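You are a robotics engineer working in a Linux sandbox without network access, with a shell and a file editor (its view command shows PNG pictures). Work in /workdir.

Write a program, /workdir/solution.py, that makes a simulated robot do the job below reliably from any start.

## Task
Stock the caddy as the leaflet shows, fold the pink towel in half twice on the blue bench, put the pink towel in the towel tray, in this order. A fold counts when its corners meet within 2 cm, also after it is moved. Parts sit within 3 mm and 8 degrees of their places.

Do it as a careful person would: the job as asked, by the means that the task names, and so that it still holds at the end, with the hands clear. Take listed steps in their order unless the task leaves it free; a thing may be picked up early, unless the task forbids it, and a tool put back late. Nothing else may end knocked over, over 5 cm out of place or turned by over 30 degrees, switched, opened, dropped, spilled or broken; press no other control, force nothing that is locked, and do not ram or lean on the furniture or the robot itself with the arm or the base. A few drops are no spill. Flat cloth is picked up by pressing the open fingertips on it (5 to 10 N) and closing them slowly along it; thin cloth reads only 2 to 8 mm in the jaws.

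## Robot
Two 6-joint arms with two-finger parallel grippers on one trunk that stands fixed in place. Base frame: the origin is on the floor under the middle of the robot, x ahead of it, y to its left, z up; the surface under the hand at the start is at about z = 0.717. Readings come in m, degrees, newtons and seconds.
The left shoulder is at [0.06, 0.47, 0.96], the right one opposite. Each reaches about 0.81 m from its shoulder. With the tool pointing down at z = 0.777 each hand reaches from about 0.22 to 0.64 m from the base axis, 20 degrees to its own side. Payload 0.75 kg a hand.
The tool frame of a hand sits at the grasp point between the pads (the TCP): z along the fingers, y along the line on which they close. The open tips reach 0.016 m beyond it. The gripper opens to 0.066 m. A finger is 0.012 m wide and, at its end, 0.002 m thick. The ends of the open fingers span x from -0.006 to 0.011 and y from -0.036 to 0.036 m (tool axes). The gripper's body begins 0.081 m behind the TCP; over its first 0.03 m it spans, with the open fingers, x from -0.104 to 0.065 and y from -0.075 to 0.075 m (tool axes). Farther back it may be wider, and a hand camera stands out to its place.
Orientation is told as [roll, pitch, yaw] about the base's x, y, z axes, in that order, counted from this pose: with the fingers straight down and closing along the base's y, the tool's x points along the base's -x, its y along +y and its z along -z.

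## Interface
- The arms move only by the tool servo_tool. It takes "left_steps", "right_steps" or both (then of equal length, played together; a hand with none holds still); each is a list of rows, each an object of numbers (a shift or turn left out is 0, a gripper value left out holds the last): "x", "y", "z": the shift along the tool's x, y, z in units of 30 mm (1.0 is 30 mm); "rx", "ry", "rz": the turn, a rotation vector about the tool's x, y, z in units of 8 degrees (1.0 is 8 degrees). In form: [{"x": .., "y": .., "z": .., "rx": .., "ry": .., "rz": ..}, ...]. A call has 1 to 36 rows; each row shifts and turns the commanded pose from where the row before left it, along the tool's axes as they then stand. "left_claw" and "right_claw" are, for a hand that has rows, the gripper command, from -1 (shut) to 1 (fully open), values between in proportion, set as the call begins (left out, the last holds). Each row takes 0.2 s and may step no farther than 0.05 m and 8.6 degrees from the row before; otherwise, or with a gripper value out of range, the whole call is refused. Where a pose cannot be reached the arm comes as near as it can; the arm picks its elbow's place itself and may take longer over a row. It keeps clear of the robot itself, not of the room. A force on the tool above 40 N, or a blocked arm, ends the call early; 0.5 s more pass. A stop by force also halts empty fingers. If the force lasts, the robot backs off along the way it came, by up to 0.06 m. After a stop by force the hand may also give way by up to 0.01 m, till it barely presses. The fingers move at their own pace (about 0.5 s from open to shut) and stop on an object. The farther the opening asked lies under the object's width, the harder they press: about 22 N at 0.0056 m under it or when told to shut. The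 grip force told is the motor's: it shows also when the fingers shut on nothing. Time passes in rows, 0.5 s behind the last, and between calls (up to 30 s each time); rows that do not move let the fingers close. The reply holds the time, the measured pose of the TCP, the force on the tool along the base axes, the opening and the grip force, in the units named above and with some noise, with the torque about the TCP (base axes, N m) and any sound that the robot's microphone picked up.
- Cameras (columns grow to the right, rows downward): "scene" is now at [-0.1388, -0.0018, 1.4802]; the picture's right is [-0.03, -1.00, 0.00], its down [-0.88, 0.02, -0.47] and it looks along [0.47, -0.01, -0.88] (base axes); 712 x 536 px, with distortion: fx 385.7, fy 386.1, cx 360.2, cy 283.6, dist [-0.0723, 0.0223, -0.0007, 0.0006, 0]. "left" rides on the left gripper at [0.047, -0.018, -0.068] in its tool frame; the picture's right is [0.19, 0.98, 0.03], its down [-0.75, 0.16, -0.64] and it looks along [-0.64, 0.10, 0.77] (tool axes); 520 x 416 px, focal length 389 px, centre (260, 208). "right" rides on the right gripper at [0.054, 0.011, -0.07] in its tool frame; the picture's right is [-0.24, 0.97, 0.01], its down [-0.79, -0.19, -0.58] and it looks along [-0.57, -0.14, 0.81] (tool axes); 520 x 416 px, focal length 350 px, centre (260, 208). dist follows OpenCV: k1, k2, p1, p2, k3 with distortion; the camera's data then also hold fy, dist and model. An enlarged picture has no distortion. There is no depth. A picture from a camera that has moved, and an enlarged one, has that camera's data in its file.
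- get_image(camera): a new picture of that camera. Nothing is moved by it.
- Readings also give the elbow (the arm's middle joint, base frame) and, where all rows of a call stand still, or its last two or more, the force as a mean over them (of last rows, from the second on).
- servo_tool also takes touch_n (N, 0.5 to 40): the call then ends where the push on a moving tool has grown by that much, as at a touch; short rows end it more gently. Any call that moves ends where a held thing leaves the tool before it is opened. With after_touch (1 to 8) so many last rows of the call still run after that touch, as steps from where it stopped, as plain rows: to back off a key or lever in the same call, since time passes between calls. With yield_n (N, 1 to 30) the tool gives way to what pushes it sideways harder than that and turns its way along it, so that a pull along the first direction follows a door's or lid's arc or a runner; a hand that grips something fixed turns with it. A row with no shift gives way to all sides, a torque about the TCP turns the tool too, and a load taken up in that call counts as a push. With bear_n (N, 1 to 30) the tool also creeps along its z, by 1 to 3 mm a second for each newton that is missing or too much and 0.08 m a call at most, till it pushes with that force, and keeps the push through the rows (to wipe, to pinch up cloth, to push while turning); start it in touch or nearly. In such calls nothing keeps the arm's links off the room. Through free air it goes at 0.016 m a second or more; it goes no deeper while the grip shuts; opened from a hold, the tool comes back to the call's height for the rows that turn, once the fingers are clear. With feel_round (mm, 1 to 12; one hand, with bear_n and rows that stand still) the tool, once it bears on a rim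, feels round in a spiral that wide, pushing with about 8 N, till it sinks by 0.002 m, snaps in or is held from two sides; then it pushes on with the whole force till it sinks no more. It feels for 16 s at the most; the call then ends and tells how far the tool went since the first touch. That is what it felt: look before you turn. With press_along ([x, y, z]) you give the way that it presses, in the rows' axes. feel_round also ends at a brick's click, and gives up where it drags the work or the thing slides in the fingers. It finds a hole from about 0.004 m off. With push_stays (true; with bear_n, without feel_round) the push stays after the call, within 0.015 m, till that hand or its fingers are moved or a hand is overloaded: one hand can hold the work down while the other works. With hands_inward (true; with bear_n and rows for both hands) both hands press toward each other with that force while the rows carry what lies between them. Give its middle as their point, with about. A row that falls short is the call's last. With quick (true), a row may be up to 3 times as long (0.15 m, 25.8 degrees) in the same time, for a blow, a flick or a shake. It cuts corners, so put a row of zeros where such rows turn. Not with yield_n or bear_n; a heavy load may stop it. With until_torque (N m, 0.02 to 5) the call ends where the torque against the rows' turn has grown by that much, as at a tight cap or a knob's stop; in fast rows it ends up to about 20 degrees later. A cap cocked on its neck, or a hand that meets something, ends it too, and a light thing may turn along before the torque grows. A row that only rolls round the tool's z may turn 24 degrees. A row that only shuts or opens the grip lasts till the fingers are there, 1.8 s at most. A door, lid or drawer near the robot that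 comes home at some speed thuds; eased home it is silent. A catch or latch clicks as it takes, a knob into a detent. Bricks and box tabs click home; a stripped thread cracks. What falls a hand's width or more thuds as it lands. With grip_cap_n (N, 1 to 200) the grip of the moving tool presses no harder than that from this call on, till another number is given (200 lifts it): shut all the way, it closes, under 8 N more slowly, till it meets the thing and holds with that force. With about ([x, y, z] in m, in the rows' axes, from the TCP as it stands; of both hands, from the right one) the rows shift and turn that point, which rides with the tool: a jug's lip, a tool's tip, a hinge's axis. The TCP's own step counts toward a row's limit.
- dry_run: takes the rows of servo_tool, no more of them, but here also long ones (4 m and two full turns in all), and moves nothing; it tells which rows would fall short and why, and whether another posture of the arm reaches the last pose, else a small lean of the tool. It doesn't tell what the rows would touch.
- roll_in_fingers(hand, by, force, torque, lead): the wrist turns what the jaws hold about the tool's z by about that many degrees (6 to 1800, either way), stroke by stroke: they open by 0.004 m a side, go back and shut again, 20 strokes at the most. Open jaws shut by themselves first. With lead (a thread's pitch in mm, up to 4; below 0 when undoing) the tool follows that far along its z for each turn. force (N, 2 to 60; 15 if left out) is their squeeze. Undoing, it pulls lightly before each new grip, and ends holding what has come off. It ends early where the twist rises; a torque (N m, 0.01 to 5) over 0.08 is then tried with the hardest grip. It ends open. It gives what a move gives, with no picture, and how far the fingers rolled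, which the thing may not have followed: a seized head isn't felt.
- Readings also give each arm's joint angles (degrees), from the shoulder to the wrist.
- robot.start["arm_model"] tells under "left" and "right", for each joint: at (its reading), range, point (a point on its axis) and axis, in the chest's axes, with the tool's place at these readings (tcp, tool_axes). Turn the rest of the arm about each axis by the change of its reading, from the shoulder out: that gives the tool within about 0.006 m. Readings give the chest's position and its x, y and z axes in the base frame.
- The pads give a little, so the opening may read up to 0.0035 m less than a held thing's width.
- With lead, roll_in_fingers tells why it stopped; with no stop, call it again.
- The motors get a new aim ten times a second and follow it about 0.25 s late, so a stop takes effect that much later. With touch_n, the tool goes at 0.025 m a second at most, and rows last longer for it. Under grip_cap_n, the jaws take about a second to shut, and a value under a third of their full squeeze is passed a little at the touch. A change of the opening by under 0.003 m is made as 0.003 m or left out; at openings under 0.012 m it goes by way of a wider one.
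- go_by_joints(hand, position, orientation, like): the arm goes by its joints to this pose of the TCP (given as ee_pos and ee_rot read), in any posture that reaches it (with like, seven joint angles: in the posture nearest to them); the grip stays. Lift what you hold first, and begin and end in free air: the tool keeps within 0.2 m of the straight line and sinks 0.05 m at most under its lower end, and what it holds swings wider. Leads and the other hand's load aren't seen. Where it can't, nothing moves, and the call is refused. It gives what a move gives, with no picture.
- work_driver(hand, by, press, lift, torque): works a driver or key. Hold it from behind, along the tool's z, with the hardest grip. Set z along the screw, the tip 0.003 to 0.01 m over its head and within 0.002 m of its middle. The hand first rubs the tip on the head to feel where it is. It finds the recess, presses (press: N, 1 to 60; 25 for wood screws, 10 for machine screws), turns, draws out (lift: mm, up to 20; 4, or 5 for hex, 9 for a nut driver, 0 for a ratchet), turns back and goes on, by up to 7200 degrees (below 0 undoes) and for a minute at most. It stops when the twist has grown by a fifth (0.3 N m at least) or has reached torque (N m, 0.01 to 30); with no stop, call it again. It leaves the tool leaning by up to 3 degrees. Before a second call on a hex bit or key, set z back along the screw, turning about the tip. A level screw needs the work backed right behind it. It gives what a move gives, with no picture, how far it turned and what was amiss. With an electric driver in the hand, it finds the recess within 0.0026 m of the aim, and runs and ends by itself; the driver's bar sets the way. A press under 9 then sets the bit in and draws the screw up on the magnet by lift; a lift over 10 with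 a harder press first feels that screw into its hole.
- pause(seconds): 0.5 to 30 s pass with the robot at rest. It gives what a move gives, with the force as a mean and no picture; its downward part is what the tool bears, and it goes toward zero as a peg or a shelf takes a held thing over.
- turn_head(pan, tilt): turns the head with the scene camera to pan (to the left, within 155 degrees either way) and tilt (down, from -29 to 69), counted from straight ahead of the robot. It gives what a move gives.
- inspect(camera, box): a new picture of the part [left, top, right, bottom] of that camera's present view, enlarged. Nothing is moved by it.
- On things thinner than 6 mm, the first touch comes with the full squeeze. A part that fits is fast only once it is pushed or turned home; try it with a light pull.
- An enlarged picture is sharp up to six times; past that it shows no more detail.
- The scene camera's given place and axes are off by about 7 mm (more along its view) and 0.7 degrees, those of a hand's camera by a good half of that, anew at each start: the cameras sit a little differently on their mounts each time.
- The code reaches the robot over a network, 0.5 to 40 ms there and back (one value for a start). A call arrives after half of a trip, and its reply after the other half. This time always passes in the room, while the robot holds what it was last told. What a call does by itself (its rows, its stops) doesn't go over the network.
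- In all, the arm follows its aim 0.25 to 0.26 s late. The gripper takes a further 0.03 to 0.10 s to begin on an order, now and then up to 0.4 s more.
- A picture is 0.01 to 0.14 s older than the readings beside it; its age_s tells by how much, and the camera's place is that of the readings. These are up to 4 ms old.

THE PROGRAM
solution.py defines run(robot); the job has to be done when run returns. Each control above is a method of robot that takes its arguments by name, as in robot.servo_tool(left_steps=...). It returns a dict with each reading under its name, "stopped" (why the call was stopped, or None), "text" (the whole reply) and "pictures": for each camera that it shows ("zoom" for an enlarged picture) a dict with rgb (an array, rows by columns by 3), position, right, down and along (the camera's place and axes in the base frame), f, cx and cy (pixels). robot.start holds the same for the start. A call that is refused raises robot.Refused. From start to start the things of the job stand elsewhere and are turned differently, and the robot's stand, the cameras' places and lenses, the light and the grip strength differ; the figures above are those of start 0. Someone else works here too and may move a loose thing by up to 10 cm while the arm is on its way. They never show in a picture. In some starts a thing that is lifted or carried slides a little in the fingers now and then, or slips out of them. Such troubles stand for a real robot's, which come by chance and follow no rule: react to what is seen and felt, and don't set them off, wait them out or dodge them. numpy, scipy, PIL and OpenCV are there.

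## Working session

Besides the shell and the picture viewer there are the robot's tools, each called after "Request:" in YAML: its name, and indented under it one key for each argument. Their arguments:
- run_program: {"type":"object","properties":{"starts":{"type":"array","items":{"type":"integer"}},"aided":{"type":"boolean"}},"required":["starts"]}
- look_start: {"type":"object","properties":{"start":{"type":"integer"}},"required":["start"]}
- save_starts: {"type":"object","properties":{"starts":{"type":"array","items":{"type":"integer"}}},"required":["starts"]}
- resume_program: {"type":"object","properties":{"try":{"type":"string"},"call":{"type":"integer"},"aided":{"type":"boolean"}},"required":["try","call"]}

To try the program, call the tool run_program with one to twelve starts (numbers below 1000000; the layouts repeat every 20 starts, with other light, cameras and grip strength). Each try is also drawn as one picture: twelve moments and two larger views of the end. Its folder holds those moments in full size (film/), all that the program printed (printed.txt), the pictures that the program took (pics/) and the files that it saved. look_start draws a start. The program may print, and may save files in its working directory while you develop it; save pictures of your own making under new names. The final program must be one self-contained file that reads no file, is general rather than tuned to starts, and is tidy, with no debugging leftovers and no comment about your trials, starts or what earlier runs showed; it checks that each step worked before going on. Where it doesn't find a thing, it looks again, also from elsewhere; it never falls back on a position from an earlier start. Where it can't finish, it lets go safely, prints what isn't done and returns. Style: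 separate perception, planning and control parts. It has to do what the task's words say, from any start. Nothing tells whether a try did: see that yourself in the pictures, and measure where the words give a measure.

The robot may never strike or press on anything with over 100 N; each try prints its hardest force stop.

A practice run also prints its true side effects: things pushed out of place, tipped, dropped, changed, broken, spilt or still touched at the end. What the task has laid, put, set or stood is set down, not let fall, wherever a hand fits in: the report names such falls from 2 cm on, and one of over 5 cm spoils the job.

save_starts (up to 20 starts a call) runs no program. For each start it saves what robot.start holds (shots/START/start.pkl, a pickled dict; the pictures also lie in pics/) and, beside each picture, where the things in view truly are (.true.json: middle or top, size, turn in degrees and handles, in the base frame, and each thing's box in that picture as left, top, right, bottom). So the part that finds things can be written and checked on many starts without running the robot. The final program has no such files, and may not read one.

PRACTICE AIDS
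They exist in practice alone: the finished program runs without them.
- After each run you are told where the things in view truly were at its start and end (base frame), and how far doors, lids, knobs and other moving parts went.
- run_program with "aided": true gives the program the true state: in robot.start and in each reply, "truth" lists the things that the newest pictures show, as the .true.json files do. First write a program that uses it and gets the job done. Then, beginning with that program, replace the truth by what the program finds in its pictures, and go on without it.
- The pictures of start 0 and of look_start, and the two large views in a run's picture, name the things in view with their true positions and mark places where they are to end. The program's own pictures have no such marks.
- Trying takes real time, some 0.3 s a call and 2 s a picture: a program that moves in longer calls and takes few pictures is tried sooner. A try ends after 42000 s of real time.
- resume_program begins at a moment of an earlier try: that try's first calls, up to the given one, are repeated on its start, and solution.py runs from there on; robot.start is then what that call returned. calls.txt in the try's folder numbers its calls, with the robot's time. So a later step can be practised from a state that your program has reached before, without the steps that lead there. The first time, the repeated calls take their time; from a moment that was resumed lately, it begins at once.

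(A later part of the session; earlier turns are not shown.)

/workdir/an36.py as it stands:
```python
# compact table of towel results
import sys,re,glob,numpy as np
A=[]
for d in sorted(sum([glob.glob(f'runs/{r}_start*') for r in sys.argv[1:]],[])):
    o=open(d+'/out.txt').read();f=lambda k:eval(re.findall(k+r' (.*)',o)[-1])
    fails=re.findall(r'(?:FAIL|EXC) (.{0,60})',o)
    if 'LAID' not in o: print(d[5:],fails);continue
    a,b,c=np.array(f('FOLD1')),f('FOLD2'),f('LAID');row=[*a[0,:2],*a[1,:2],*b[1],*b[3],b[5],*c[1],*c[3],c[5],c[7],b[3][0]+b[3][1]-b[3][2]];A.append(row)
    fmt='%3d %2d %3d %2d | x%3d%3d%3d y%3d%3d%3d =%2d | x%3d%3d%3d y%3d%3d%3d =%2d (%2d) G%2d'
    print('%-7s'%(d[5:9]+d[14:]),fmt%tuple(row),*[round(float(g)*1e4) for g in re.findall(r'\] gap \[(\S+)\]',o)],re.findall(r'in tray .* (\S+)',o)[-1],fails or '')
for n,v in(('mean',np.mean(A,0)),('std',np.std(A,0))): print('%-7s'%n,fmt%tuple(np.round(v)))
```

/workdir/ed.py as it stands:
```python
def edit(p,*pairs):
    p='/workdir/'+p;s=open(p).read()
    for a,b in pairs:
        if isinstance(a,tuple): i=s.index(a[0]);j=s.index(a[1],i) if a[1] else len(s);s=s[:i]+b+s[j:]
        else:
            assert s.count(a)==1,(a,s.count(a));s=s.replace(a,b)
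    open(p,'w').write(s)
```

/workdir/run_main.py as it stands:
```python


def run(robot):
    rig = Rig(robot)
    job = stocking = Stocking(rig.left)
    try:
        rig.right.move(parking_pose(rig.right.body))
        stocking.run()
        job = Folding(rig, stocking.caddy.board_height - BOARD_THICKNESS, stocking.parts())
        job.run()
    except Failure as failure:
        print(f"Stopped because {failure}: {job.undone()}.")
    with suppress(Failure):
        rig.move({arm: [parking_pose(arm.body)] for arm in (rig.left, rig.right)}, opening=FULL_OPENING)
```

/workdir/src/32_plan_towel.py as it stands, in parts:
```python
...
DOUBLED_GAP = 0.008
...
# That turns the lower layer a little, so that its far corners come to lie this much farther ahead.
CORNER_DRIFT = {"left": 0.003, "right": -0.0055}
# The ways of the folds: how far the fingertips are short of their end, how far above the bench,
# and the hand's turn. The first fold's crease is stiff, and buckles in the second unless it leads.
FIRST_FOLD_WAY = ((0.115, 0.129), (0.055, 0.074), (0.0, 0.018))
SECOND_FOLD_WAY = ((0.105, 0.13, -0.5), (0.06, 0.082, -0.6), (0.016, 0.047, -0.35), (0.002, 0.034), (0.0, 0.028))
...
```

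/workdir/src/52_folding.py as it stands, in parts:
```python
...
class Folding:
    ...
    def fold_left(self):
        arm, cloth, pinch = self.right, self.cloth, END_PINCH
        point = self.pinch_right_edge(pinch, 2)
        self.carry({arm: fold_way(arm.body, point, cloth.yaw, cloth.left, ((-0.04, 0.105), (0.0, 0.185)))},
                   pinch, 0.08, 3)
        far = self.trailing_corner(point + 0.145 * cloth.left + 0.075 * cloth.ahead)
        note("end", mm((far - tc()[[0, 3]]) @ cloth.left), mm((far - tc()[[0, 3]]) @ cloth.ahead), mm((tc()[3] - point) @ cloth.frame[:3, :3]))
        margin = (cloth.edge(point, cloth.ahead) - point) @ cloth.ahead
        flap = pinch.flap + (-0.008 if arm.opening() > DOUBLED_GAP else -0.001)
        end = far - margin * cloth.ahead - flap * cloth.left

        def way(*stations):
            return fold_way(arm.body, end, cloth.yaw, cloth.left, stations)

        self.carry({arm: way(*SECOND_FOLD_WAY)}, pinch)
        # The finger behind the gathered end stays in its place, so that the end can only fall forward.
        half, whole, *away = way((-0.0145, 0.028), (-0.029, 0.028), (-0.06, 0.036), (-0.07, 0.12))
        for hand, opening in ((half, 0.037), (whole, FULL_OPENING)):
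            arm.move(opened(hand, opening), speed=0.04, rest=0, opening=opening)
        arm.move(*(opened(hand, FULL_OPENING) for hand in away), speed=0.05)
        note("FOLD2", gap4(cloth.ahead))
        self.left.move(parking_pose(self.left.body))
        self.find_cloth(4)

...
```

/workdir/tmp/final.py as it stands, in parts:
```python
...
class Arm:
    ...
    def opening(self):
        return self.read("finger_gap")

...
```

```bash
cd /workdir && cat devhook.py && python3 an36.py 053 052 && ls runs/054_start100 && cat runs/054_start100/out.txt | head -30; cat mkfinal.py
```

```text
# ---- development hooks (not part of the final program)
import pickle, time, traceback
np.set_printoptions(precision=4, suppress=True, linewidth=220, formatter={"float": lambda x: "%.3f" % x if abs(x) < 1 and _FINE[0] else "%.1f" % x})
_FINE = [False]
_OUT = []
_SPY = []
def note(*a):
    s = _SPY[0] if _SPY else None
    _OUT.append((f"[{len(s.calls)} {s.t:.0f}s] " if s else "") + " ".join("%.4g" % x if isinstance(x, (float, np.floating)) else str(x) for x in a).replace("\n", " "))
class Spy:
    def __init__(self, robot):
        self.r = robot; self.start = robot.start; self.Refused = robot.Refused; self.calls = []; self.t = 0; self.truth = robot.start.get("truth")
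    def __getattr__(self, name):
        def call(**k):
            r = getattr(self.r, name)(**k)
            self.calls.append((name, k, r)); self.t = r.get("t", self.t); self.truth = r.get("truth") or self.truth
            if r.get("stopped") or "out of reach" in r["text"] or "sound" in r["text"]:
                note("!!", r.get("stopped"), {a: r[a] for a in r if "reach" in a or "sound" in a})
            return r
        return call
def true(name):
    return [t for t in (_SPY[0].truth or []) if t["name"] == name] if _SPY else []
_run = run
def run(robot):
    spy = Spy(robot); _SPY[:] = [spy]; del _OUT[:]; t0 = time.time(); c0 = time.process_time()
    try:
        _run(spy)
    except Exception:
        note("EXC", traceback.format_exc().splitlines()[-1], [(f.name, f.line[:40]) for f in traceback.extract_tb(__import__("sys").exc_info()[2])[:1:-1]]); print(traceback.format_exc()[-60:])
    note("wall", time.time() - t0, "cpu", time.process_time() - c0)
    open("out.txt", "w").write("\n".join(_OUT) + "\n")
    pickle.dump(dict(start=spy.start, calls=spy.calls, keep=KEEP), open("log.pkl", "wb"))
KEEP = {}
def tc():
    t=true('pink towel')
    if t: KEEP['tc']=np.array(t[0]['own_corners'])+KEEP.get('off',0)
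    return KEEP.get('tc',np.zeros((4,3))).copy()
def mm(x): return np.round(np.nan_to_num(np.asarray(x))*1e3).astype(int).tolist()
def gap4(X):
    c=tc();d=(c[[0,1,2]]-c[3])@np.array([X,np.cross(UP,X),UP]).T
    return 'x',mm(d[:,0]),'y',mm(d[:,1]),'xy',mm(max(np.linalg.norm((a-b)[:2]) for a in c for b in c)),'3d',mm(max(np.linalg.norm(a-b) for a in c for b in c))
052_start2 []
053_40    0 14   5 14 | x  1 -5 -4 y 13 16  8 =17 | x  1 -4 -1 y  6 10  1 =10 (17) G21 95 92 -19 
053_42   -3  9   6  8 | x  0  2 -1 y  7  5 -8 =15 | x  3  8  6 y  6  2-11 =17 (23) G20 118 95 -25 
053_43   -3 16   5 15 | x -1  8  2 y 15 14 -1 =16 | x -2  9 11 y  6  9 -9 =19 (23) G30 69 84 -37 
053_44    0 15  11 15 | x  3  6 -4 y 13 12  2 =14 | x  0  3 -2 y  6 10 -3 =14 (18) G23 66 88 -7 
053_45   -2 16  15 15 | x -2 -3-14 y 14 14  8 =16 | x  4  7 -1 y  3  3 -9 =13 (21) G20 73 83 -25 
053_47    2 13   9 12 | x  3  7  0 y 10  6 -1 =11 | x  3  9  7 y  5  3 -5 =11 (19) G17 120 88 -24 
053_48   -1 14  10 19 | x  0  2 -6 y 12 17 12 =17 | x  0  4  1 y  3  8 -3 =12 (18) G17 67 86 -32 
053_49   -3 12  11 15 | x -2 -3 -9 y 11 16  2 =16 | x -3 -1 -5 y -1  4 -9 =13 (21) G25 76 84 -27 
053_56    1 14   4 13 | x  4 10  2 y 13  6  5 =14 | x  5  9  5 y  5 -1 -5 =10 (18) G14 65 86 -6 
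053_59    1 19  11 23 | x  2  6  0 y 17 15  5 =17 | x  5 13  9 y 10  7 -5 =16 (22) G27 67 86 -12 
mean     -1 14   9 15 | x  1  3 -3 y 12 12  3 =15 | x  2  6  3 y  5  6 -6 =14 (20) G21
std       2  3   3  4 | x  2  5  5 y  3  4  5 = 2 | x  3  5  5 y  3  4  3 = 3 ( 2) G 5
calls.txt
film
film.png
pics
printed.txt
solution.py
"""Builds the final solution.py: the sources without the development lines."""
import glob,re,ast,builtins
parts=[]
for f in sorted(glob.glob('src/*.py'))+['run_main.py']:
    parts.append('\n'.join(l.rstrip() for l in open(f) if not re.match(r'\s*(note\(|KEEP)',l)).strip('\n'))
s=re.sub(r'\n{4,}','\n\n\n','\n\n\n'.join(parts))+'\n'
assert not re.search(r'\b(note|KEEP|_SPY|tc|mm|gap4|truth|open)\b[(\[.]',s.replace('sinks as a leaning hand opens',''))
open('solution.py','w').write(s);open('tmp/final.py','w').write(s)
t=ast.parse(s);loads={n.id for n in ast.walk(t) if isinstance(n,ast.Name) and isinstance(n.ctx,ast.Load)};attrs={n.attr for n in ast.walk(t) if isinstance(n,ast.Attribute) and isinstance(n.ctx,ast.Load)}
defs={n.name for n in ast.walk(t) if isinstance(n,(ast.FunctionDef,ast.ClassDef))}|{(a.asname or a.name) for n in ast.walk(t) if isinstance(n,(ast.Import,ast.ImportFrom)) for a in n.names}
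stores={n.id for n in ast.walk(t) if isinstance(n,ast.Name) and isinstance(n.ctx,ast.Store)}|{n.arg for n in ast.walk(t) if isinstance(n,ast.arg)}|{n.name for n in ast.walk(t) if isinstance(n,ast.ExceptHandler)}
print('unused',sorted(x for x in (defs|stores)-loads-attrs-{'_','run',None}));print('undefined',loads-defs-stores-set(dir(builtins)))
for f in ast.walk(t):
    if isinstance(f,ast.FunctionDef):
        L={n.id for n in ast.walk(f) if isinstance(n,ast.Name) and isinstance(n.ctx,ast.Load)};S={n.id for n in ast.walk(f) if isinstance(n,ast.Name) and isinstance(n.ctx,ast.Store)}|{a.arg for a in f.args.args}
        if S-L-{'_','self'}: print('unused in',f.name,S-L-{'_','self'})
print(s.count('\n'),'lines; long:',[i+1 for i,l in enumerate(s.split('\n')) if len(l)>115])cat: runs/054_start100/out.txt: No such file or directory
```

```bash
cd /workdir && cat > /tmp/e.py <<'E'
from ed import edit
edit('src/32_plan_towel.py',('''CORNER_DRIFT = {"left": 0.003, "right": -0.0055}
''','''CORNER_DRIFT = {"left": 0.003, "right": -0.0055}
# The second fold's upper half creeps this far ahead as it is let go and drawn into the tray.
END_CREEP = 0.0065
'''))
edit('src/52_folding.py',("end = far - margin * cloth.ahead - flap * cloth.left","end = far - (margin + END_CREEP) * cloth.ahead - flap * cloth.left"),
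 ("(-0.008 if arm.opening() > DOUBLED_GAP else -0.001)","(-0.009 if arm.opening() > DOUBLED_GAP else -0.002)"))
E
PYTHONPATH=. python3 /tmp/e.py && grep -n END_CREEP src/*.py && ./build.sh ex12.py
```

```text
src/32_plan_towel.py:35:END_CREEP = 0.0065
src/52_folding.py:280:        end = far - (margin + END_CREEP) * cloth.ahead - flap * cloth.left
```

Request:
run_program:
  starts: [60,61,63,64,66,70,71,72,73,74,75,77]
  aided: true

```text
start 60: the program ran to its end; ended at 264 s after 151 calls; force stops 0; side effects: none; picture: runs/055_start60/film.png
truly, at the start (base frame, m): mouthwash beaker middle [0.434, 0.26, 0.76], turned -88.0 degrees; polish tub middle [0.4, 0.427, 0.746], turned 99.0 degrees; brushing timer middle [0.434, 0.386, 0.76], turned 143.0 degrees; microbrush tube middle [0.345, 0.469, 0.757], turned -87.0 degrees; mixing pot middle [0.302, 0.408, 0.743], turned -8.0 degrees; mixing pot middle [0.276, 0.317, 0.743], turned 96.0 degrees; varnish bottle middle [0.354, 0.378, 0.755], turned -130.0 degrees; varnish bottle middle [0.366, 0.258, 0.755], turned -88.0 degrees; floss dispenser middle [0.32, 0.334, 0.748], turned 26.0 degrees; pink towel middle [0.467, 0.018, 0.72], its own corners [[0.307, 0.171, 0.72], [0.315, -0.131, 0.721], [0.619, -0.129, 0.72], [0.611, 0.174, 0.72]], 100% lying open; blue bench top [0.592, 0.018, 0.717], turned -88.0 degrees; towel tray top [0.433, -0.288, 0.721], turned -81.0 degrees; hygiene set-up board middle [0.435, 0.347, 0.721], turned -88.0 degrees; hygiene caddy middle [0.541, 0.351, 0.737], turned -88.0 degrees; towel tray middle [0.433, -0.288, 0.728], turned -81.0 degrees
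truly, at the end (base frame, m): mouthwash beaker middle [0.434, 0.26, 0.76], turned -88.0 degrees; polish tub middle [0.4, 0.427, 0.746], turned 99.0 degrees; brushing timer middle [0.434, 0.386, 0.76], turned 143.0 degrees; microbrush tube middle [0.345, 0.469, 0.757], turned -87.0 degrees; mixing pot middle [0.302, 0.408, 0.743], turned -8.0 degrees; mixing pot middle [0.276, 0.317, 0.743], turned 96.0 degrees; varnish bottle middle [0.354, 0.378, 0.755], turned -130.0 degrees; varnish bottle middle [0.366, 0.258, 0.755], turned -88.0 degrees; floss dispenser middle [0.32, 0.334, 0.748], turned 26.0 degrees; pink towel middle [0.433, -0.288, 0.735], its own corners [[0.494, -0.21, 0.729], [0.484, -0.202, 0.734], [0.495, -0.218, 0.741], [0.498, -0.215, 0.724]], 26% lying open; blue bench top [0.592, 0.018, 0.717], turned -88.0 degrees; towel tray top [0.433, -0.288, 0.721], turned -81.0 degrees; towel tray middle [0.433, -0.288, 0.728], turned -81.0 degrees; hygiene set-up board middle [0.435, 0.347, 0.721], turned -88.0 degrees; hygiene caddy middle [0.541, 0.351, 0.737], turned -88.0 degrees

start 61: the program ran to its end; ended at 262 s after 148 calls; force stops 0; side effects: none; picture: runs/055_start61/film.png
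truly, at the start (base frame, m): mouthwash beaker middle [0.411, 0.231, 0.757], turned -82.0 degrees; polish tub middle [0.383, 0.372, 0.742], turned -34.0 degrees; brushing timer middle [0.416, 0.326, 0.756], turned 135.0 degrees; microbrush tube middle [0.313, 0.392, 0.753], turned -116.0 degrees; mixing pot middle [0.254, 0.403, 0.739], turned 116.0 degrees; mixing pot middle [0.288, 0.23, 0.739], turned -44.0 degrees; varnish bottle middle [0.352, 0.331, 0.751], turned -75.0 degrees; varnish bottle middle [0.301, 0.285, 0.751], turned -130.0 degrees; floss dispenser middle [0.236, 0.308, 0.744], turned 65.0 degrees; pink towel middle [0.471, -0.013, 0.716], its own corners [[0.296, 0.123, 0.717], [0.335, -0.177, 0.718], [0.637, -0.143, 0.717], [0.598, 0.157, 0.717]], 100% lying open; blue bench top [0.595, -0.001, 0.714], turned -82.0 degrees; towel tray top [0.499, -0.363, 0.718], turned -90.0 degrees; hygiene set-up board middle [0.405, 0.311, 0.717], turned -82.0 degrees; hygiene caddy middle [0.522, 0.328, 0.733], turned -82.0 degrees
truly, at the end (base frame, m): mouthwash beaker middle [0.411, 0.231, 0.757], turned -82.0 degrees; polish tub middle [0.383, 0.372, 0.742], turned -34.0 degrees; brushing timer middle [0.416, 0.326, 0.756], turned 135.0 degrees; microbrush tube middle [0.313, 0.392, 0.753], turned -116.0 degrees; mixing pot middle [0.254, 0.403, 0.739], turned 116.0 degrees; mixing pot middle [0.288, 0.23, 0.739], turned -44.0 degrees; varnish bottle middle [0.352, 0.331, 0.751], turned -75.0 degrees; varnish bottle middle [0.301, 0.285, 0.751], turned -130.0 degrees; floss dispenser middle [0.236, 0.308, 0.744], turned 65.0 degrees; pink towel middle [0.501, -0.364, 0.731], its own corners [[0.579, -0.296, 0.729], [0.572, -0.292, 0.735], [0.574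, -0.306, 0.741], [0.574, -0.299, 0.721]], 27% lying open; blue bench top [0.595, -0.001, 0.714], turned -82.0 degrees; towel tray top [0.499, -0.363, 0.718], turned -90.0 degrees; towel tray middle [0.499, -0.363, 0.724], turned -90.0 degrees; hygiene set-up board middle [0.405, 0.311, 0.717], turned -82.0 degrees; hygiene caddy middle [0.522, 0.328, 0.733], turned -82.0 degrees

start 63: the program ran to its end; ended at 259 s after 148 calls; force stops 0; side effects: none; picture: runs/055_start63/film.png
truly, at the start (base frame, m): mouthwash beaker middle [0.449, 0.209, 0.762], turned -92.0 degrees; polish tub middle [0.454, 0.369, 0.746], turned -102.0 degrees; brushing timer middle [0.441, 0.284, 0.761], turned -85.0 degrees; microbrush tube middle [0.307, 0.36, 0.758], turned -91.0 degrees; mixing pot middle [0.312, 0.407, 0.743], turned 78.0 degrees; mixing pot middle [0.326, 0.27, 0.743], turned -132.0 degrees; varnish bottle middle [0.36, 0.401, 0.756], turned 126.0 degrees; varnish bottle middle [0.383, 0.212, 0.756], turned -92.0 degrees; floss dispenser middle [0.35, 0.34, 0.748], turned 95.0 degrees; pink towel middle [0.464, -0.04, 0.719], its own corners [[0.316, 0.125, 0.719], [0.301, -0.177, 0.72], [0.604, -0.198, 0.719], [0.619, 0.104, 0.719]], 100% lying open; blue bench top [0.588, -0.05, 0.716], turned -92.0 degrees; towel tray top [0.455, -0.35, 0.72], turned -104.0 degrees; hygiene set-up board middle [0.457, 0.291, 0.72], turned -92.0 degrees; hygiene caddy middle [0.563, 0.286, 0.737], turned -92.0 degrees
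truly, at the end (base frame, m): mouthwash beaker middle [0.449, 0.209, 0.762], turned -92.0 degrees; polish tub middle [0.454, 0.369, 0.746], turned -102.0 degrees; brushing timer middle [0.441, 0.284, 0.761], turned -85.0 degrees; microbrush tube middle [0.307, 0.36, 0.758], turned -91.0 degrees; mixing pot middle [0.312, 0.407, 0.743], turned 78.0 degrees; mixing pot middle [0.326, 0.27, 0.743], turned -132.0 degrees; varnish bottle middle [0.36, 0.401, 0.756], turned 126.0 degrees; varnish bottle middle [0.383, 0.212, 0.756], turned -92.0 degrees; floss dispenser middle [0.35, 0.34, 0.748], turned 95.0 degrees; pink towel middle [0.46, -0.347, 0.733], its own corners [[0.545, -0.298, 0.729], [0.543, -0.3, 0.735], [0.545, -0.306, 0.74], [0.541, -0.299, 0.723]], 26% lying open; blue bench top [0.588, -0.05, 0.716], turned -92.0 degrees; towel tray top [0.455, -0.35, 0.72], turned -104.0 degrees; towel tray middle [0.455, -0.35, 0.727], turned -104.0 degrees; hygiene set-up board middle [0.457, 0.291, 0.72], turned -92.0 degrees; caddy leaflet middle [0.765, -0.151, 0.849], turned -83.0 degrees

start 64: the program ran to its end; ended at 264 s after 150 calls; force stops 0; side effects: none; picture: runs/055_start64/film.png
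truly, at the start (base frame, m): mouthwash beaker middle [0.44, 0.184, 0.765], turned -96.0 degrees; polish tub middle [0.46, 0.372, 0.75], turned 46.0 degrees; brushing timer middle [0.395, 0.36, 0.764], turned 150.0 degrees; microbrush tube middle [0.34, 0.351, 0.761], turned 172.0 degrees; mixing pot middle [0.355, 0.394, 0.747], turned -106.0 degrees; mixing pot middle [0.326, 0.201, 0.747], turned -118.0 degrees; varnish bottle middle [0.388, 0.286, 0.759], turned -133.0 degrees; varnish bottle middle [0.374, 0.191, 0.759], turned -96.0 degrees; floss dispenser middle [0.452, 0.304, 0.752], turned 127.0 degrees; pink towel middle [0.442, -0.06, 0.724], its own corners [[0.303, 0.113, 0.724], [0.272, -0.188, 0.725], [0.573, -0.225, 0.724], [0.605, 0.075, 0.724]], 100% lying open; blue bench top [0.566, -0.077, 0.721], turned -96.0 degrees; towel tray top [0.444, -0.396, 0.725], turned -92.0 degrees; hygiene set-up board middle [0.454, 0.271, 0.725], turned -96.0 degrees; hygiene caddy middle [0.559, 0.261, 0.741], turned -96.0 degrees
truly, at the end (base frame, m): mouthwash beaker middle [0.44, 0.184, 0.765], turned -96.0 degrees; polish tub middle [0.46, 0.372, 0.75], turned 46.0 degrees; brushing timer middle [0.395, 0.36, 0.764], turned 150.0 degrees; microbrush tube middle [0.34, 0.351, 0.761], turned 172.0 degrees; mixing pot middle [0.355, 0.394, 0.747], turned -106.0 degrees; mixing pot middle [0.326, 0.201, 0.747], turned -118.0 degrees; varnish bottle middle [0.388, 0.286, 0.759], turned -133.0 degrees; varnish bottle middle [0.374, 0.191, 0.759], turned -96.0 degrees; floss dispenser middle [0.452, 0.304, 0.752], turned 127.0 degrees; pink towel middle [0.443, -0.405, 0.738], its own corners [[0.518, -0.344, 0.733], [0.51, -0.326, 0.736], [0.513, -0.34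, 0.745], [0.52, -0.348, 0.728]], 28% lying open; blue bench top [0.566, -0.077, 0.721], turned -96.0 degrees; towel tray top [0.444, -0.396, 0.725], turned -92.0 degrees; towel tray middle [0.444, -0.396, 0.731], turned -92.0 degrees; hygiene set-up board middle [0.454, 0.271, 0.725], turned -96.0 degrees

start 66: the program ran to its end; ended at 261 s after 147 calls; force stops 0; side effects: none; picture: runs/055_start66/film.png
truly, at the start (base frame, m): mouthwash beaker middle [0.455, 0.164, 0.762], turned -81.0 degrees; polish tub middle [0.43, 0.322, 0.747], turned 38.0 degrees; brushing timer middle [0.468, 0.26, 0.761], turned -66.0 degrees; microbrush tube middle [0.325, 0.316, 0.758], turned -142.0 degrees; mixing pot middle [0.271, 0.274, 0.744], turned 16.0 degrees; mixing pot middle [0.348, 0.254, 0.744], turned 83.0 degrees; varnish bottle middle [0.29, 0.2, 0.756], turned 160.0 degrees; varnish bottle middle [0.385, 0.153, 0.756], turned -81.0 degrees; floss dispenser middle [0.287, 0.234, 0.749], turned 3.0 degrees; pink towel middle [0.517, -0.073, 0.721], its own corners [[0.34, 0.06, 0.721], [0.383, -0.239, 0.722], [0.684, -0.202, 0.721], [0.642, 0.097, 0.721]], 100% lying open; blue bench top [0.641, -0.06, 0.718], turned -81.0 degrees; towel tray top [0.501, -0.406, 0.722], turned -85.0 degrees; hygiene set-up board middle [0.447, 0.25, 0.722], turned -81.0 degrees; hygiene caddy middle [0.558, 0.267, 0.738], turned -81.0 degrees; towel tray middle [0.501, -0.406, 0.728], turned -85.0 degrees
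truly, at the end (base frame, m): mouthwash beaker middle [0.455, 0.164, 0.762], turned -81.0 degrees; polish tub middle [0.43, 0.322, 0.747], turned 38.0 degrees; brushing timer middle [0.468, 0.26, 0.761], turned -66.0 degrees; microbrush tube middle [0.325, 0.316, 0.758], turned -142.0 degrees; mixing pot middle [0.271, 0.274, 0.744], turned 16.0 degrees; mixing pot middle [0.348, 0.254, 0.744], turned 83.0 degrees; varnish bottle middle [0.29, 0.2, 0.756], turned 160.0 degrees; varnish bottle middle [0.385, 0.153, 0.756], turned -81.0 degrees; floss dispenser middle [0.287, 0.234, 0.749], turned 3.0 degrees; pink towel middle [0.504, -0.402, 0.734], its own corners [[0.578, -0.333, 0.731], [0.571, -0.334, 0.736], [0.574, -0.342, 0.743], [0.58, -0.341, 0.725]], 27% lying open; blue bench top [0.641, -0.06, 0.718], turned -81.0 degrees; towel tray top [0.501, -0.406, 0.722], turned -85.0 degrees; towel tray middle [0.501, -0.406, 0.728], turned -85.0 degrees; hygiene set-up board middle [0.447, 0.25, 0.722], turned -81.0 degrees

start 70: the program ran to its end; ended at 262 s after 147 calls; force stops 0; side effects: none; picture: runs/055_start70/film.png
truly, at the start (base frame, m): mouthwash beaker middle [0.432, 0.282, 0.764], turned -89.0 degrees; polish tub middle [0.447, 0.37, 0.75], turned 130.0 degrees; brushing timer middle [0.362, 0.453, 0.763], turned 148.0 degrees; microbrush tube middle [0.357, 0.41, 0.76], turned -146.0 degrees; mixing pot middle [0.256, 0.431, 0.747], turned 135.0 degrees; mixing pot middle [0.288, 0.289, 0.747], turned 65.0 degrees; varnish bottle middle [0.322, 0.364, 0.758], turned 122.0 degrees; varnish bottle middle [0.281, 0.329, 0.758], turned -166.0 degrees; floss dispenser middle [0.391, 0.444, 0.751], turned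 -107.0 degrees; pink towel middle [0.462, 0.03, 0.724], its own corners [[0.304, 0.185, 0.724], [0.308, -0.117, 0.726], [0.611, -0.12, 0.724], [0.608, 0.183, 0.724]], 100% lying open; blue bench top [0.587, 0.027, 0.721], turned -89.0 degrees; towel tray top [0.587, -0.276, 0.725], turned -85.0 degrees; hygiene set-up board middle [0.435, 0.359, 0.725], turned -89.0 degrees; hygiene caddy middle [0.548, 0.362, 0.741], turned -89.0 degrees
truly, at the end (base frame, m): mouthwash beaker middle [0.432, 0.282, 0.764], turned -89.0 degrees; polish tub middle [0.447, 0.37, 0.75], turned 130.0 degrees; brushing timer middle [0.362, 0.453, 0.763], turned 148.0 degrees; microbrush tube middle [0.357, 0.41, 0.76], turned -146.0 degrees; mixing pot middle [0.256, 0.431, 0.747], turned 135.0 degrees; mixing pot middle [0.288, 0.289, 0.747], turned 65.0 degrees; varnish bottle middle [0.322, 0.364, 0.758], turned 122.0 degrees; varnish bottle middle [0.281, 0.329, 0.758], turned -166.0 degrees; floss dispenser middle [0.391, 0.444, 0.751], turned -107.0 degrees; pink towel middle [0.587, -0.273, 0.738], its own corners [[0.655, -0.198, 0.734], [0.652, -0.2, 0.74], [0.654, -0.213, 0.745], [0.653, -0.202, 0.728]], 26% lying open; blue bench top [0.587, 0.027, 0.721], turned -89.0 degrees; towel tray top [0.587, -0.276, 0.725], turned -85.0 degrees; towel tray middle [0.587, -0.276, 0.731], turned -85.0 degrees; hygiene set-up board middle [0.435, 0.359, 0.725], turned -89.0 degrees; hygiene caddy middle [0.548, 0.362, 0.741], turned -89.0 degrees

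start 71: the program ran to its end; ended at 269 s after 149 calls; force stops 0; side effects: none; picture: runs/055_start71/film.png
truly, at the start (base frame, m): mouthwash beaker middle [0.489, 0.267, 0.756], turned -99.0 degrees; polish tub middle [0.53, 0.44, 0.741], turned 136.0 degrees; brushing timer middle [0.468, 0.371, 0.755], turned -67.0 degrees; microbrush tube middle [0.477, 0.468, 0.752], turned 24.0 degrees; mixing pot middle [0.383, 0.471, 0.738], turned -112.0 degrees; mixing pot middle [0.363, 0.281, 0.738], turned -83.0 degrees; varnish bottle middle [0.423, 0.375, 0.75], turned -24.0 degrees; varnish bottle middle [0.424, 0.277, 0.75], turned -99.0 degrees; floss dispenser middle [0.375, 0.384, 0.743], turned -85.0 degrees; pink towel middle [0.477, 0.018, 0.714], its own corners [[0.348, 0.198, 0.714], [0.3, -0.1, 0.716], [0.599, -0.154, 0.714], [0.647, 0.145, 0.714]], 100% lying open; blue bench top [0.599, -0.005, 0.712], turned -99.0 degrees; towel tray top [0.449, -0.337, 0.716], turned -100.0 degrees; hygiene set-up board middle [0.506, 0.348, 0.716], turned -99.0 degrees; hygiene caddy middle [0.61, 0.332, 0.732], turned -99.0 degrees
truly, at the end (base frame, m): mouthwash beaker middle [0.489, 0.267, 0.756], turned -99.0 degrees; polish tub middle [0.53, 0.44, 0.741], turned 136.0 degrees; brushing timer middle [0.468, 0.371, 0.755], turned -67.0 degrees; microbrush tube middle [0.477, 0.468, 0.752], turned 24.0 degrees; mixing pot middle [0.383, 0.471, 0.738], turned -112.0 degrees; varnish bottle middle [0.423, 0.375, 0.75], turned -24.0 degrees; varnish bottle middle [0.424, 0.277, 0.75], turned -99.0 degrees; floss dispenser middle [0.375, 0.384, 0.743], turned -85.0 degrees; pink towel middle [0.438, -0.334, 0.729], its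 own corners [[0.505, -0.263, 0.723], [0.5, -0.248, 0.728], [0.506, -0.261, 0.736], [0.504, -0.272, 0.718]], 28% lying open; blue bench top [0.599, -0.005, 0.712], turned -99.0 degrees; towel tray top [0.449, -0.337, 0.716], turned -100.0 degrees; towel tray middle [0.449, -0.337, 0.722], turned -100.0 degrees; hygiene set-up board middle [0.506, 0.348, 0.716], turned -99.0 degrees

start 72: the program ran to its end; ended at 262 s after 149 calls; force stops 0; side effects: none; picture: runs/055_start72/film.png
truly, at the start (base frame, m): mouthwash beaker middle [0.45, 0.2, 0.756], turned -89.0 degrees; polish tub middle [0.441, 0.383, 0.74], turned 134.0 degrees; brushing timer middle [0.406, 0.274, 0.755], turned 62.0 degrees; microbrush tube middle [0.35, 0.375, 0.752], turned -81.0 degrees; mixing pot middle [0.297, 0.303, 0.737], turned 12.0 degrees; mixing pot middle [0.335, 0.212, 0.737], turned -79.0 degrees; varnish bottle middle [0.349, 0.298, 0.75], turned -125.0 degrees; varnish bottle middle [0.383, 0.198, 0.75], turned -89.0 degrees; floss dispenser middle [0.459, 0.295, 0.742], turned -85.0 degrees; pink towel middle [0.482, -0.05, 0.713], its own corners [[0.323, 0.104, 0.713], [0.329, -0.198, 0.714], [0.632, -0.198, 0.713], [0.627, 0.104, 0.713]], 100% lying open; blue bench top [0.607, -0.052, 0.71], turned -89.0 degrees; hygiene caddy middle [0.559, 0.282, 0.731], turned -89.0 degrees; hygiene set-up board middle [0.453, 0.279, 0.714], turned -89.0 degrees
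truly, at the end (base frame, m): mouthwash beaker middle [0.45, 0.2, 0.756], turned -89.0 degrees; polish tub middle [0.441, 0.383, 0.74], turned 134.0 degrees; brushing timer middle [0.406, 0.274, 0.755], turned 62.0 degrees; microbrush tube middle [0.35, 0.375, 0.752], turned -81.0 degrees; mixing pot middle [0.297, 0.303, 0.737], turned 12.0 degrees; mixing pot middle [0.335, 0.212, 0.737], turned -79.0 degrees; varnish bottle middle [0.349, 0.298, 0.75], turned -125.0 degrees; varnish bottle middle [0.383, 0.198, 0.75], turned -89.0 degrees; floss dispenser middle [0.459, 0.295, 0.742], turned -85.0 degrees; pink towel middle [0.497, -0.327, 0.727], its own corners [[0.568, -0.257, 0.722], [0.562, -0.25, 0.727], [0.567, -0.266, 0.734], [0.572, -0.264, 0.717]], 27% lying open; blue bench top [0.607, -0.052, 0.71], turned -89.0 degrees; towel tray top [0.501, -0.331, 0.714], turned -90.0 degrees; towel tray middle [0.501, -0.331, 0.721], turned -90.0 degrees; hygiene set-up board middle [0.453, 0.279, 0.714], turned -89.0 degrees

start 73: the program ran to its end; ended at 269 s after 151 calls; force stops 0; side effects: none; picture: runs/055_start73/film.png
truly, at the start (base frame, m): mouthwash beaker middle [0.448, 0.167, 0.77], turned -85.0 degrees; polish tub middle [0.419, 0.34, 0.754], turned 130.0 degrees; brushing timer middle [0.338, 0.342, 0.769], turned -54.0 degrees; microbrush tube middle [0.355, 0.301, 0.766], turned -30.0 degrees; mixing pot middle [0.294, 0.335, 0.751], turned -23.0 degrees; mixing pot middle [0.306, 0.175, 0.751], turned -157.0 degrees; varnish bottle middle [0.356, 0.257, 0.764], turned -39.0 degrees; varnish bottle middle [0.425, 0.247, 0.764], turned -85.0 degrees; floss dispenser middle [0.317, 0.215, 0.756], turned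 147.0 degrees; pink towel middle [0.496, -0.073, 0.726], its own corners [[0.327, 0.07, 0.726], [0.352, -0.231, 0.728], [0.655, -0.212, 0.726], [0.63, 0.09, 0.726]], 100% lying open; blue bench top [0.62, -0.067, 0.723], turned -85.0 degrees; towel tray top [0.487, -0.42, 0.727], turned -86.0 degrees; hygiene set-up board middle [0.445, 0.253, 0.728], turned -85.0 degrees; hygiene caddy middle [0.553, 0.263, 0.745], turned -85.0 degrees
truly, at the end (base frame, m): mouthwash beaker middle [0.448, 0.167, 0.77], turned -85.0 degrees; polish tub middle [0.419, 0.34, 0.754], turned 130.0 degrees; brushing timer middle [0.338, 0.342, 0.769], turned -54.0 degrees; microbrush tube middle [0.355, 0.301, 0.766], turned -30.0 degrees; mixing pot middle [0.294, 0.335, 0.751], turned -23.0 degrees; mixing pot middle [0.306, 0.175, 0.751], turned -157.0 degrees; varnish bottle middle [0.356, 0.257, 0.764], turned -39.0 degrees; varnish bottle middle [0.425, 0.247, 0.764], turned -85.0 degrees; floss dispenser middle [0.317, 0.215, 0.756], turned 147.0 degrees; pink towel middle [0.484, -0.414, 0.74], its own corners [[0.537, -0.333, 0.735], [0.537, -0.333, 0.741], [0.545, -0.345, 0.747], [0.539, -0.339, 0.73]], 25% lying open; blue bench top [0.62, -0.067, 0.723], turned -85.0 degrees; towel tray top [0.487, -0.42, 0.727], turned -86.0 degrees; towel tray middle [0.487, -0.42, 0.734], turned -86.0 degrees; hygiene set-up board middle [0.445, 0.253, 0.728], turned -85.0 degrees

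start 74: the program ran to its end; ended at 260 s after 147 calls; force stops 0; side effects: none; picture: runs/055_start74/film.png
truly, at the start (base frame, m): mouthwash beaker middle [0.45, 0.255, 0.766], turned -83.0 degrees; polish tub middle [0.443, 0.421, 0.75], turned -3.0 degrees; brushing timer middle [0.421, 0.363, 0.765], turned 175.0 degrees; microbrush tube middle [0.369, 0.43, 0.762], turned 104.0 degrees; mixing pot middle [0.297, 0.424, 0.747], turned 100.0 degrees; mixing pot middle [0.335, 0.224, 0.747], turned 64.0 degrees; varnish bottle middle [0.344, 0.329, 0.76], turned 165.0 degrees; varnish bottle middle [0.377, 0.246, 0.76], turned -83.0 degrees; floss dispenser middle [0.288, 0.287, 0.752], turned 54.0 degrees; pink towel middle [0.505, 0.011, 0.722], its own corners [[0.332, 0.15, 0.722], [0.366, -0.151, 0.723], [0.668, -0.123, 0.722], [0.635, 0.177, 0.722]], 100% lying open; blue bench top [0.629, 0.02, 0.719], turned -83.0 degrees; towel tray top [0.567, -0.314, 0.723], turned -80.0 degrees; hygiene set-up board middle [0.446, 0.336, 0.723], turned -83.0 degrees; hygiene caddy middle [0.561, 0.35, 0.74], turned -83.0 degrees
truly, at the end (base frame, m): mouthwash beaker middle [0.45, 0.255, 0.766], turned -83.0 degrees; polish tub middle [0.443, 0.421, 0.75], turned -3.0 degrees; brushing timer middle [0.421, 0.363, 0.765], turned 175.0 degrees; microbrush tube middle [0.369, 0.43, 0.762], turned 104.0 degrees; mixing pot middle [0.297, 0.424, 0.747], turned 100.0 degrees; mixing pot middle [0.335, 0.224, 0.747], turned 64.0 degrees; varnish bottle middle [0.344, 0.329, 0.76], turned 165.0 degrees; varnish bottle middle [0.377, 0.246, 0.76], turned -83.0 degrees; floss dispenser middle [0.288, 0.287, 0.752], turned 54.0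 degrees; pink towel middle [0.568, -0.318, 0.736], its own corners [[0.63, -0.24, 0.731], [0.628, -0.236, 0.737], [0.63, -0.248, 0.75], [0.632, -0.246, 0.725]], 27% lying open; blue bench top [0.629, 0.02, 0.719], turned -83.0 degrees; towel tray top [0.567, -0.314, 0.723], turned -80.0 degrees; towel tray middle [0.567, -0.314, 0.728], turned -80.0 degrees; hygiene set-up board middle [0.446, 0.336, 0.723], turned -83.0 degrees; hygiene caddy middle [0.561, 0.35, 0.74], turned -83.0 degrees

start 75: the program ran to its end; ended at 275 s after 154 calls; force stops 0; side effects: none; picture: runs/055_start75/film.png
truly, at the start (base frame, m): mouthwash beaker middle [0.478, 0.239, 0.766], turned -93.0 degrees; polish tub middle [0.447, 0.402, 0.752], turned 108.0 degrees; brushing timer middle [0.502, 0.309, 0.765], turned -172.0 degrees; microbrush tube middle [0.514, 0.362, 0.762], turned -27.0 degrees; mixing pot middle [0.367, 0.376, 0.749], turned 179.0 degrees; mixing pot middle [0.341, 0.258, 0.749], turned -159.0 degrees; varnish bottle middle [0.407, 0.331, 0.76], turned -87.0 degrees; varnish bottle middle [0.343, 0.442, 0.76], turned -34.0 degrees; floss dispenser middle [0.341, 0.346, 0.753], turned -48.0 degrees; pink towel middle [0.491, -0.01, 0.726], its own corners [[0.344, 0.156, 0.726], [0.326, -0.145, 0.727], [0.629, -0.17, 0.726], [0.647, 0.132, 0.726]], 100% lying open; blue bench top [0.615, -0.021, 0.723], turned -93.0 degrees; towel tray top [0.498, -0.347, 0.727], turned -84.0 degrees; hygiene set-up board middle [0.487, 0.321, 0.727], turned -93.0 degrees; hygiene caddy middle [0.593, 0.315, 0.743], turned -93.0 degrees; towel tray middle [0.498, -0.347, 0.734], turned -84.0 degrees
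truly, at the end (base frame, m): mouthwash beaker middle [0.478, 0.239, 0.766], turned -93.0 degrees; polish tub middle [0.447, 0.402, 0.752], turned 108.0 degrees; brushing timer middle [0.502, 0.309, 0.765], turned -172.0 degrees; microbrush tube middle [0.514, 0.362, 0.762], turned -27.0 degrees; mixing pot middle [0.367, 0.376, 0.749], turned 179.0 degrees; mixing pot middle [0.341, 0.258, 0.749], turned -159.0 degrees; varnish bottle middle [0.407, 0.331, 0.76], turned -87.0 degrees; varnish bottle middle [0.343, 0.442, 0.76], turned -34.0 degrees; floss dispenser middle [0.341, 0.346, 0.753], turned -48.0 degrees; pink towel middle [0.496, -0.349, 0.74], its own corners [[0.559, -0.269, 0.736], [0.556, -0.266, 0.741], [0.564, -0.281, 0.748], [0.556, -0.274, 0.73]], 27% lying open; blue bench top [0.615, -0.021, 0.723], turned -93.0 degrees; towel tray top [0.498, -0.347, 0.727], turned -84.0 degrees; towel tray middle [0.498, -0.347, 0.734], turned -84.0 degrees; hygiene set-up board middle [0.487, 0.321, 0.727], turned -93.0 degrees

start 77: the program ran to its end; ended at 251 s after 143 calls; force stops 0; side effects: none; picture: runs/055_start77/film.png
truly, at the start (base frame, m): mouthwash beaker middle [0.453, 0.275, 0.764], turned -91.0 degrees; polish tub middle [0.444, 0.45, 0.749], turned -71.0 degrees; brushing timer middle [0.454, 0.393, 0.763], turned -136.0 degrees; microbrush tube middle [0.331, 0.305, 0.76], turned 155.0 degrees; mixing pot middle [0.299, 0.429, 0.746], turned 151.0 degrees; mixing pot middle [0.314, 0.346, 0.746], turned -38.0 degrees; varnish bottle middle [0.382, 0.392, 0.758], turned 13.0 degrees; varnish bottle middle [0.435, 0.355, 0.758], turned 16.0 degrees; floss dispenser middle [0.318, 0.395, 0.751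], turned 21.0 degrees; pink towel middle [0.474, 0.028, 0.723], its own corners [[0.322, 0.189, 0.723], [0.315, -0.113, 0.725], [0.618, -0.126, 0.723], [0.625, 0.176, 0.723]], 100% lying open; blue bench top [0.599, 0.021, 0.72], turned -91.0 degrees; towel tray top [0.511, -0.298, 0.724], turned -105.0 degrees; hygiene set-up board middle [0.459, 0.359, 0.724], turned -91.0 degrees; hygiene caddy middle [0.564, 0.357, 0.74], turned -91.0 degrees
truly, at the end (base frame, m): mouthwash beaker middle [0.453, 0.275, 0.764], turned -91.0 degrees; polish tub middle [0.444, 0.45, 0.749], turned -71.0 degrees; brushing timer middle [0.454, 0.393, 0.763], turned -136.0 degrees; microbrush tube middle [0.331, 0.305, 0.76], turned 155.0 degrees; mixing pot middle [0.299, 0.429, 0.746], turned 151.0 degrees; mixing pot middle [0.314, 0.346, 0.746], turned -38.0 degrees; varnish bottle middle [0.382, 0.392, 0.758], turned 13.0 degrees; varnish bottle middle [0.435, 0.355, 0.758], turned 16.0 degrees; floss dispenser middle [0.318, 0.395, 0.751], turned 21.0 degrees; pink towel middle [0.504, -0.299, 0.738], its own corners [[0.585, -0.246, 0.733], [0.581, -0.229, 0.737], [0.585, -0.245, 0.744], [0.583, -0.25, 0.727]], 26% lying open; blue bench top [0.599, 0.021, 0.72], turned -91.0 degrees; towel tray top [0.511, -0.298, 0.724], turned -105.0 degrees; towel tray middle [0.511, -0.298, 0.73], turned -105.0 degrees; hygiene set-up board middle [0.459, 0.359, 0.724], turned -91.0 degrees; hygiene caddy middle [0.564, 0.357, 0.74], turned -91.0 degrees; caddy leaflet middle [0.786, -0.072, 0.854], turned -96.0 degrees
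```

```bash
cd /workdir && python3 an36.py 055; python3 mkfinal.py
```

```text
055_60   -6 15   0 16 | x -6-18-12 y 15 24 12 =30 | x -3-12 -3 y  6 15 -2 =19 (22) G27 65 97 -28 
055_61   -1 10  -3 15 | x  2 -5 -4 y  8 12 -3 =15 | x  5 -2  0 y  3  7 -7 =14 (21) G23 115 92 -28 
055_63    3 12   3 17 | x  4  0  0 y 12  7  3 =12 | x  4  2  6 y  2  0 -6 = 8 (19) G16 67 96 -41 
055_64   -1 11   1 16 | x -1-15-12 y  9 21  6 =25 | x -2-11 -7 y  4 22  8 =24 (25) G24 65 89 -19 
055_66   -4 15   4 17 | x -3-13-15 y 13 14  6 =19 | x -1 -8 -6 y  8  8 -1 =11 (19) G21 125 92 -29 
055_70    0 11   0 13 | x  1 -4 -7 y  9 12  2 =12 | x  2 -1  1 y  4  2-11 =15 (20) G19 66 86 -27 
055_71    0 14  -3 14 | x  1 -5  0 y 13 23 11 =24 | x -1 -8  0 y  9 23 11 =24 (26) G25 70 89 -13 
055_72   -7 14   2 14 | x -8-17-14 y 12 17  3 =24 | x -4-10 -5 y  7 14 -2 =17 (20) G26 56 85 -26 
055_73    0 13  -2 20 | x  0 -2 -1 y 10  8  2 =10 | x -2 -2  6 y  6  6 -6 =14 (19) G16 64 83 -26 
055_74   -5 13   6 16 | x -3 -6-11 y 11 16  8 =17 | x -1 -2 -2 y  6 11 -2 =12 (25) G19 68 86 -32 
055_75   -1 14   0 16 | x  2 -3  2 y 12 15  3 =15 | x  3  1  7 y  5  8 -8 =17 (21) G24 70 86 -37 
055_77    1 11  -3 10 | x  2 -6 -2 y 10 24 11 =25 | x  1 -7  1 y  4 20  5 =21 (23) G23 101 115 -20 
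mean     -2 13   0 15 | x -1 -8 -6 y 11 16  5 =19 | x  0 -5  0 y  5 11 -2 =16 (22) G22
std       3  2   3  2 | x  3  6  6 y  2  6  4 = 6 | x  3  5  5 y  2  7  6 = 5 ( 2) G 4
unused ['__init__', 'cached_property']
undefined set()
2442 lines; long: [1007, 1983, 2340, 2351, 2355]
```

```bash
cd /workdir && for d in runs/053_start* runs/055_start*; do echo -n "${d:5:3}_${d:14} "; grep -hE "\] (edge|end|FOLD2|gap) " $d/out.txt | sed -E 's/^\[[0-9]+ [0-9]+s\] //' | sed -n 2,5p | tr '\n' '|'; echo; done
```

```text
053_40 edge 0 [-64, 2, -2]|gap [0.0095]|end [-2, 10] [0, 1] [62, 137, 2]|FOLD2 ('x', [1, -5, -4], 'y', [13, 16, 8], 'xy', 17, '3d', 19)|
053_42 edge -1 [-64, 2, -2]|gap [0.0118]|end [-6, 2] [3, 2] [80, 130, 1]|FOLD2 ('x', [0, 2, -1], 'y', [7, 5, -8], 'xy', 15, '3d', 21)|
053_43 edge -1 [-66, 0, -2]|gap [0.0069]|end [-6, 9] [5, 4] [91, 138, 2]|FOLD2 ('x', [-1, 8, 2], 'y', [15, 14, -1], 'xy', 16, '3d', 24)|
053_44 edge -1 [-60, 3, -3]|gap [0.0066]|end [0, 14] [1, 3] [80, 125, 3]|FOLD2 ('x', [3, 6, -4], 'y', [13, 12, 2], 'xy', 14, '3d', 20)|
053_45 edge 0 [-56, 3, 0]|gap [0.0073]|end [-2, 13] [-2, -3] [82, 127, 0]|FOLD2 ('x', [-2, -3, -14], 'y', [14, 14, 8], 'xy', 16, '3d', 25)|
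053_47 edge 0 [-63, 5, -3]|gap [0.012]|end [-1, 9] [3, 5] [79, 131, 3]|FOLD2 ('x', [3, 7, 0], 'y', [10, 6, -1], 'xy', 11, '3d', 18)|
053_48 edge 0 [-62, 3, -3]|gap [0.0067]|end [0, 12] [1, 1] [85, 128, 3]|FOLD2 ('x', [0, 2, -6], 'y', [12, 17, 12], 'xy', 17, '3d', 24)|
053_49 edge 1 [-62, 2, -2]|gap [0.0076]|end [-3, 7] [1, -2] [80, 130, 2]|FOLD2 ('x', [-2, -3, -9], 'y', [11, 16, 2], 'xy', 16, '3d', 20)|
053_56 edge 0 [-66, 2, -4]|gap [0.0065]|end [1, 13] [-1, 3] [79, 130, 4]|FOLD2 ('x', [4, 10, 2], 'y', [13, 6, 5], 'xy', 14, '3d', 19)|
053_59 edge -1 [-60, 4, -4]|gap [0.0067]|end [-5, 12] [1, 4] [85, 126, 4]|FOLD2 ('x', [2, 6, 0], 'y', [17, 15, 5], 'xy', 17, '3d', 23)|
055_60 edge 0 [-66, 0, -2]|gap [0.0065]|end [-5, 9] [2, -4] [76, 138, 2]|FOLD2 ('x', [-6, -18, -12], 'y', [15, 24, 12], 'xy', 30, '3d', 31)|
055_61 edge 0 [-71, 0, -4]|gap [0.0115]|end [-4, 4] [4, 5] [82, 140, 4]|FOLD2 ('x', [2, -5, -4], 'y', [8, 12, -3], 'xy', 15, '3d', 21)|
055_63 edge 0 [-67, 2, -3]|gap [0.0067]|end [-2, 11] [1, 5] [80, 133, 3]|FOLD2 ('x', [4, 0, 0], 'y', [12, 7, 3], 'xy', 12, '3d', 17)|
055_64 edge 0 [-69, 2, -2]|gap [0.0065]|end [-3, 7] [1, 0] [73, 138, 2]|FOLD2 ('x', [-1, -15, -12], 'y', [9, 21, 6], 'xy', 25, '3d', 27)|
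055_66 edge -1 [-67, 1, -4]|gap [0.0125]|end [-3, 11] [0, -3] [83, 131, 4]|FOLD2 ('x', [-3, -13, -15], 'y', [13, 14, 6], 'xy', 19, '3d', 23)|
055_70 edge 0 [-69, 1, -2]|gap [0.0066]|end [-2, 7] [2, 3] [76, 132, 2]|FOLD2 ('x', [1, -4, -7], 'y', [9, 12, 2], 'xy', 12, '3d', 18)|
055_71 edge 0 [-70, 2, -2]|gap [0.007]|end [-4, 9] [5, 5] [69, 136, 1]|FOLD2 ('x', [1, -5, 0], 'y', [13, 23, 11], 'xy', 24, '3d', 26)|
055_72 edge 0 [-66, 0, -4]|gap [0.0056]|end [-6, 8] [5, -3] [77, 138, 4]|FOLD2 ('x', [-8, -17, -14], 'y', [12, 17, 3], 'xy', 24, '3d', 26)|
055_73 edge 0 [-66, 3, -2]|gap [0.0064]|end [-1, 10] [1, 1] [78, 136, 2]|FOLD2 ('x', [0, -2, -1], 'y', [10, 8, 2], 'xy', 10, '3d', 17)|
055_74 edge -1 [-62, 2, -2]|gap [0.0068]|end [-2, 11] [2, -2] [83, 128, 2]|FOLD2 ('x', [-3, -6, -11], 'y', [11, 16, 8], 'xy', 17, '3d', 28)|
055_75 edge 0 [-69, 0, -4]|gap [0.007]|end [-4, 8] [5, 6] [77, 139, 4]|FOLD2 ('x', [2, -3, 2], 'y', [12, 15, 3], 'xy', 15, '3d', 19)|
055_77 edge -1 [-69, 0, -2]|gap [0.0101]|end [-4, 6] [2, 5] [77, 135, 2]|FOLD2 ('x', [2, -6, -2], 'y', [10, 24, 11], 'xy', 25, '3d', 26)|
```

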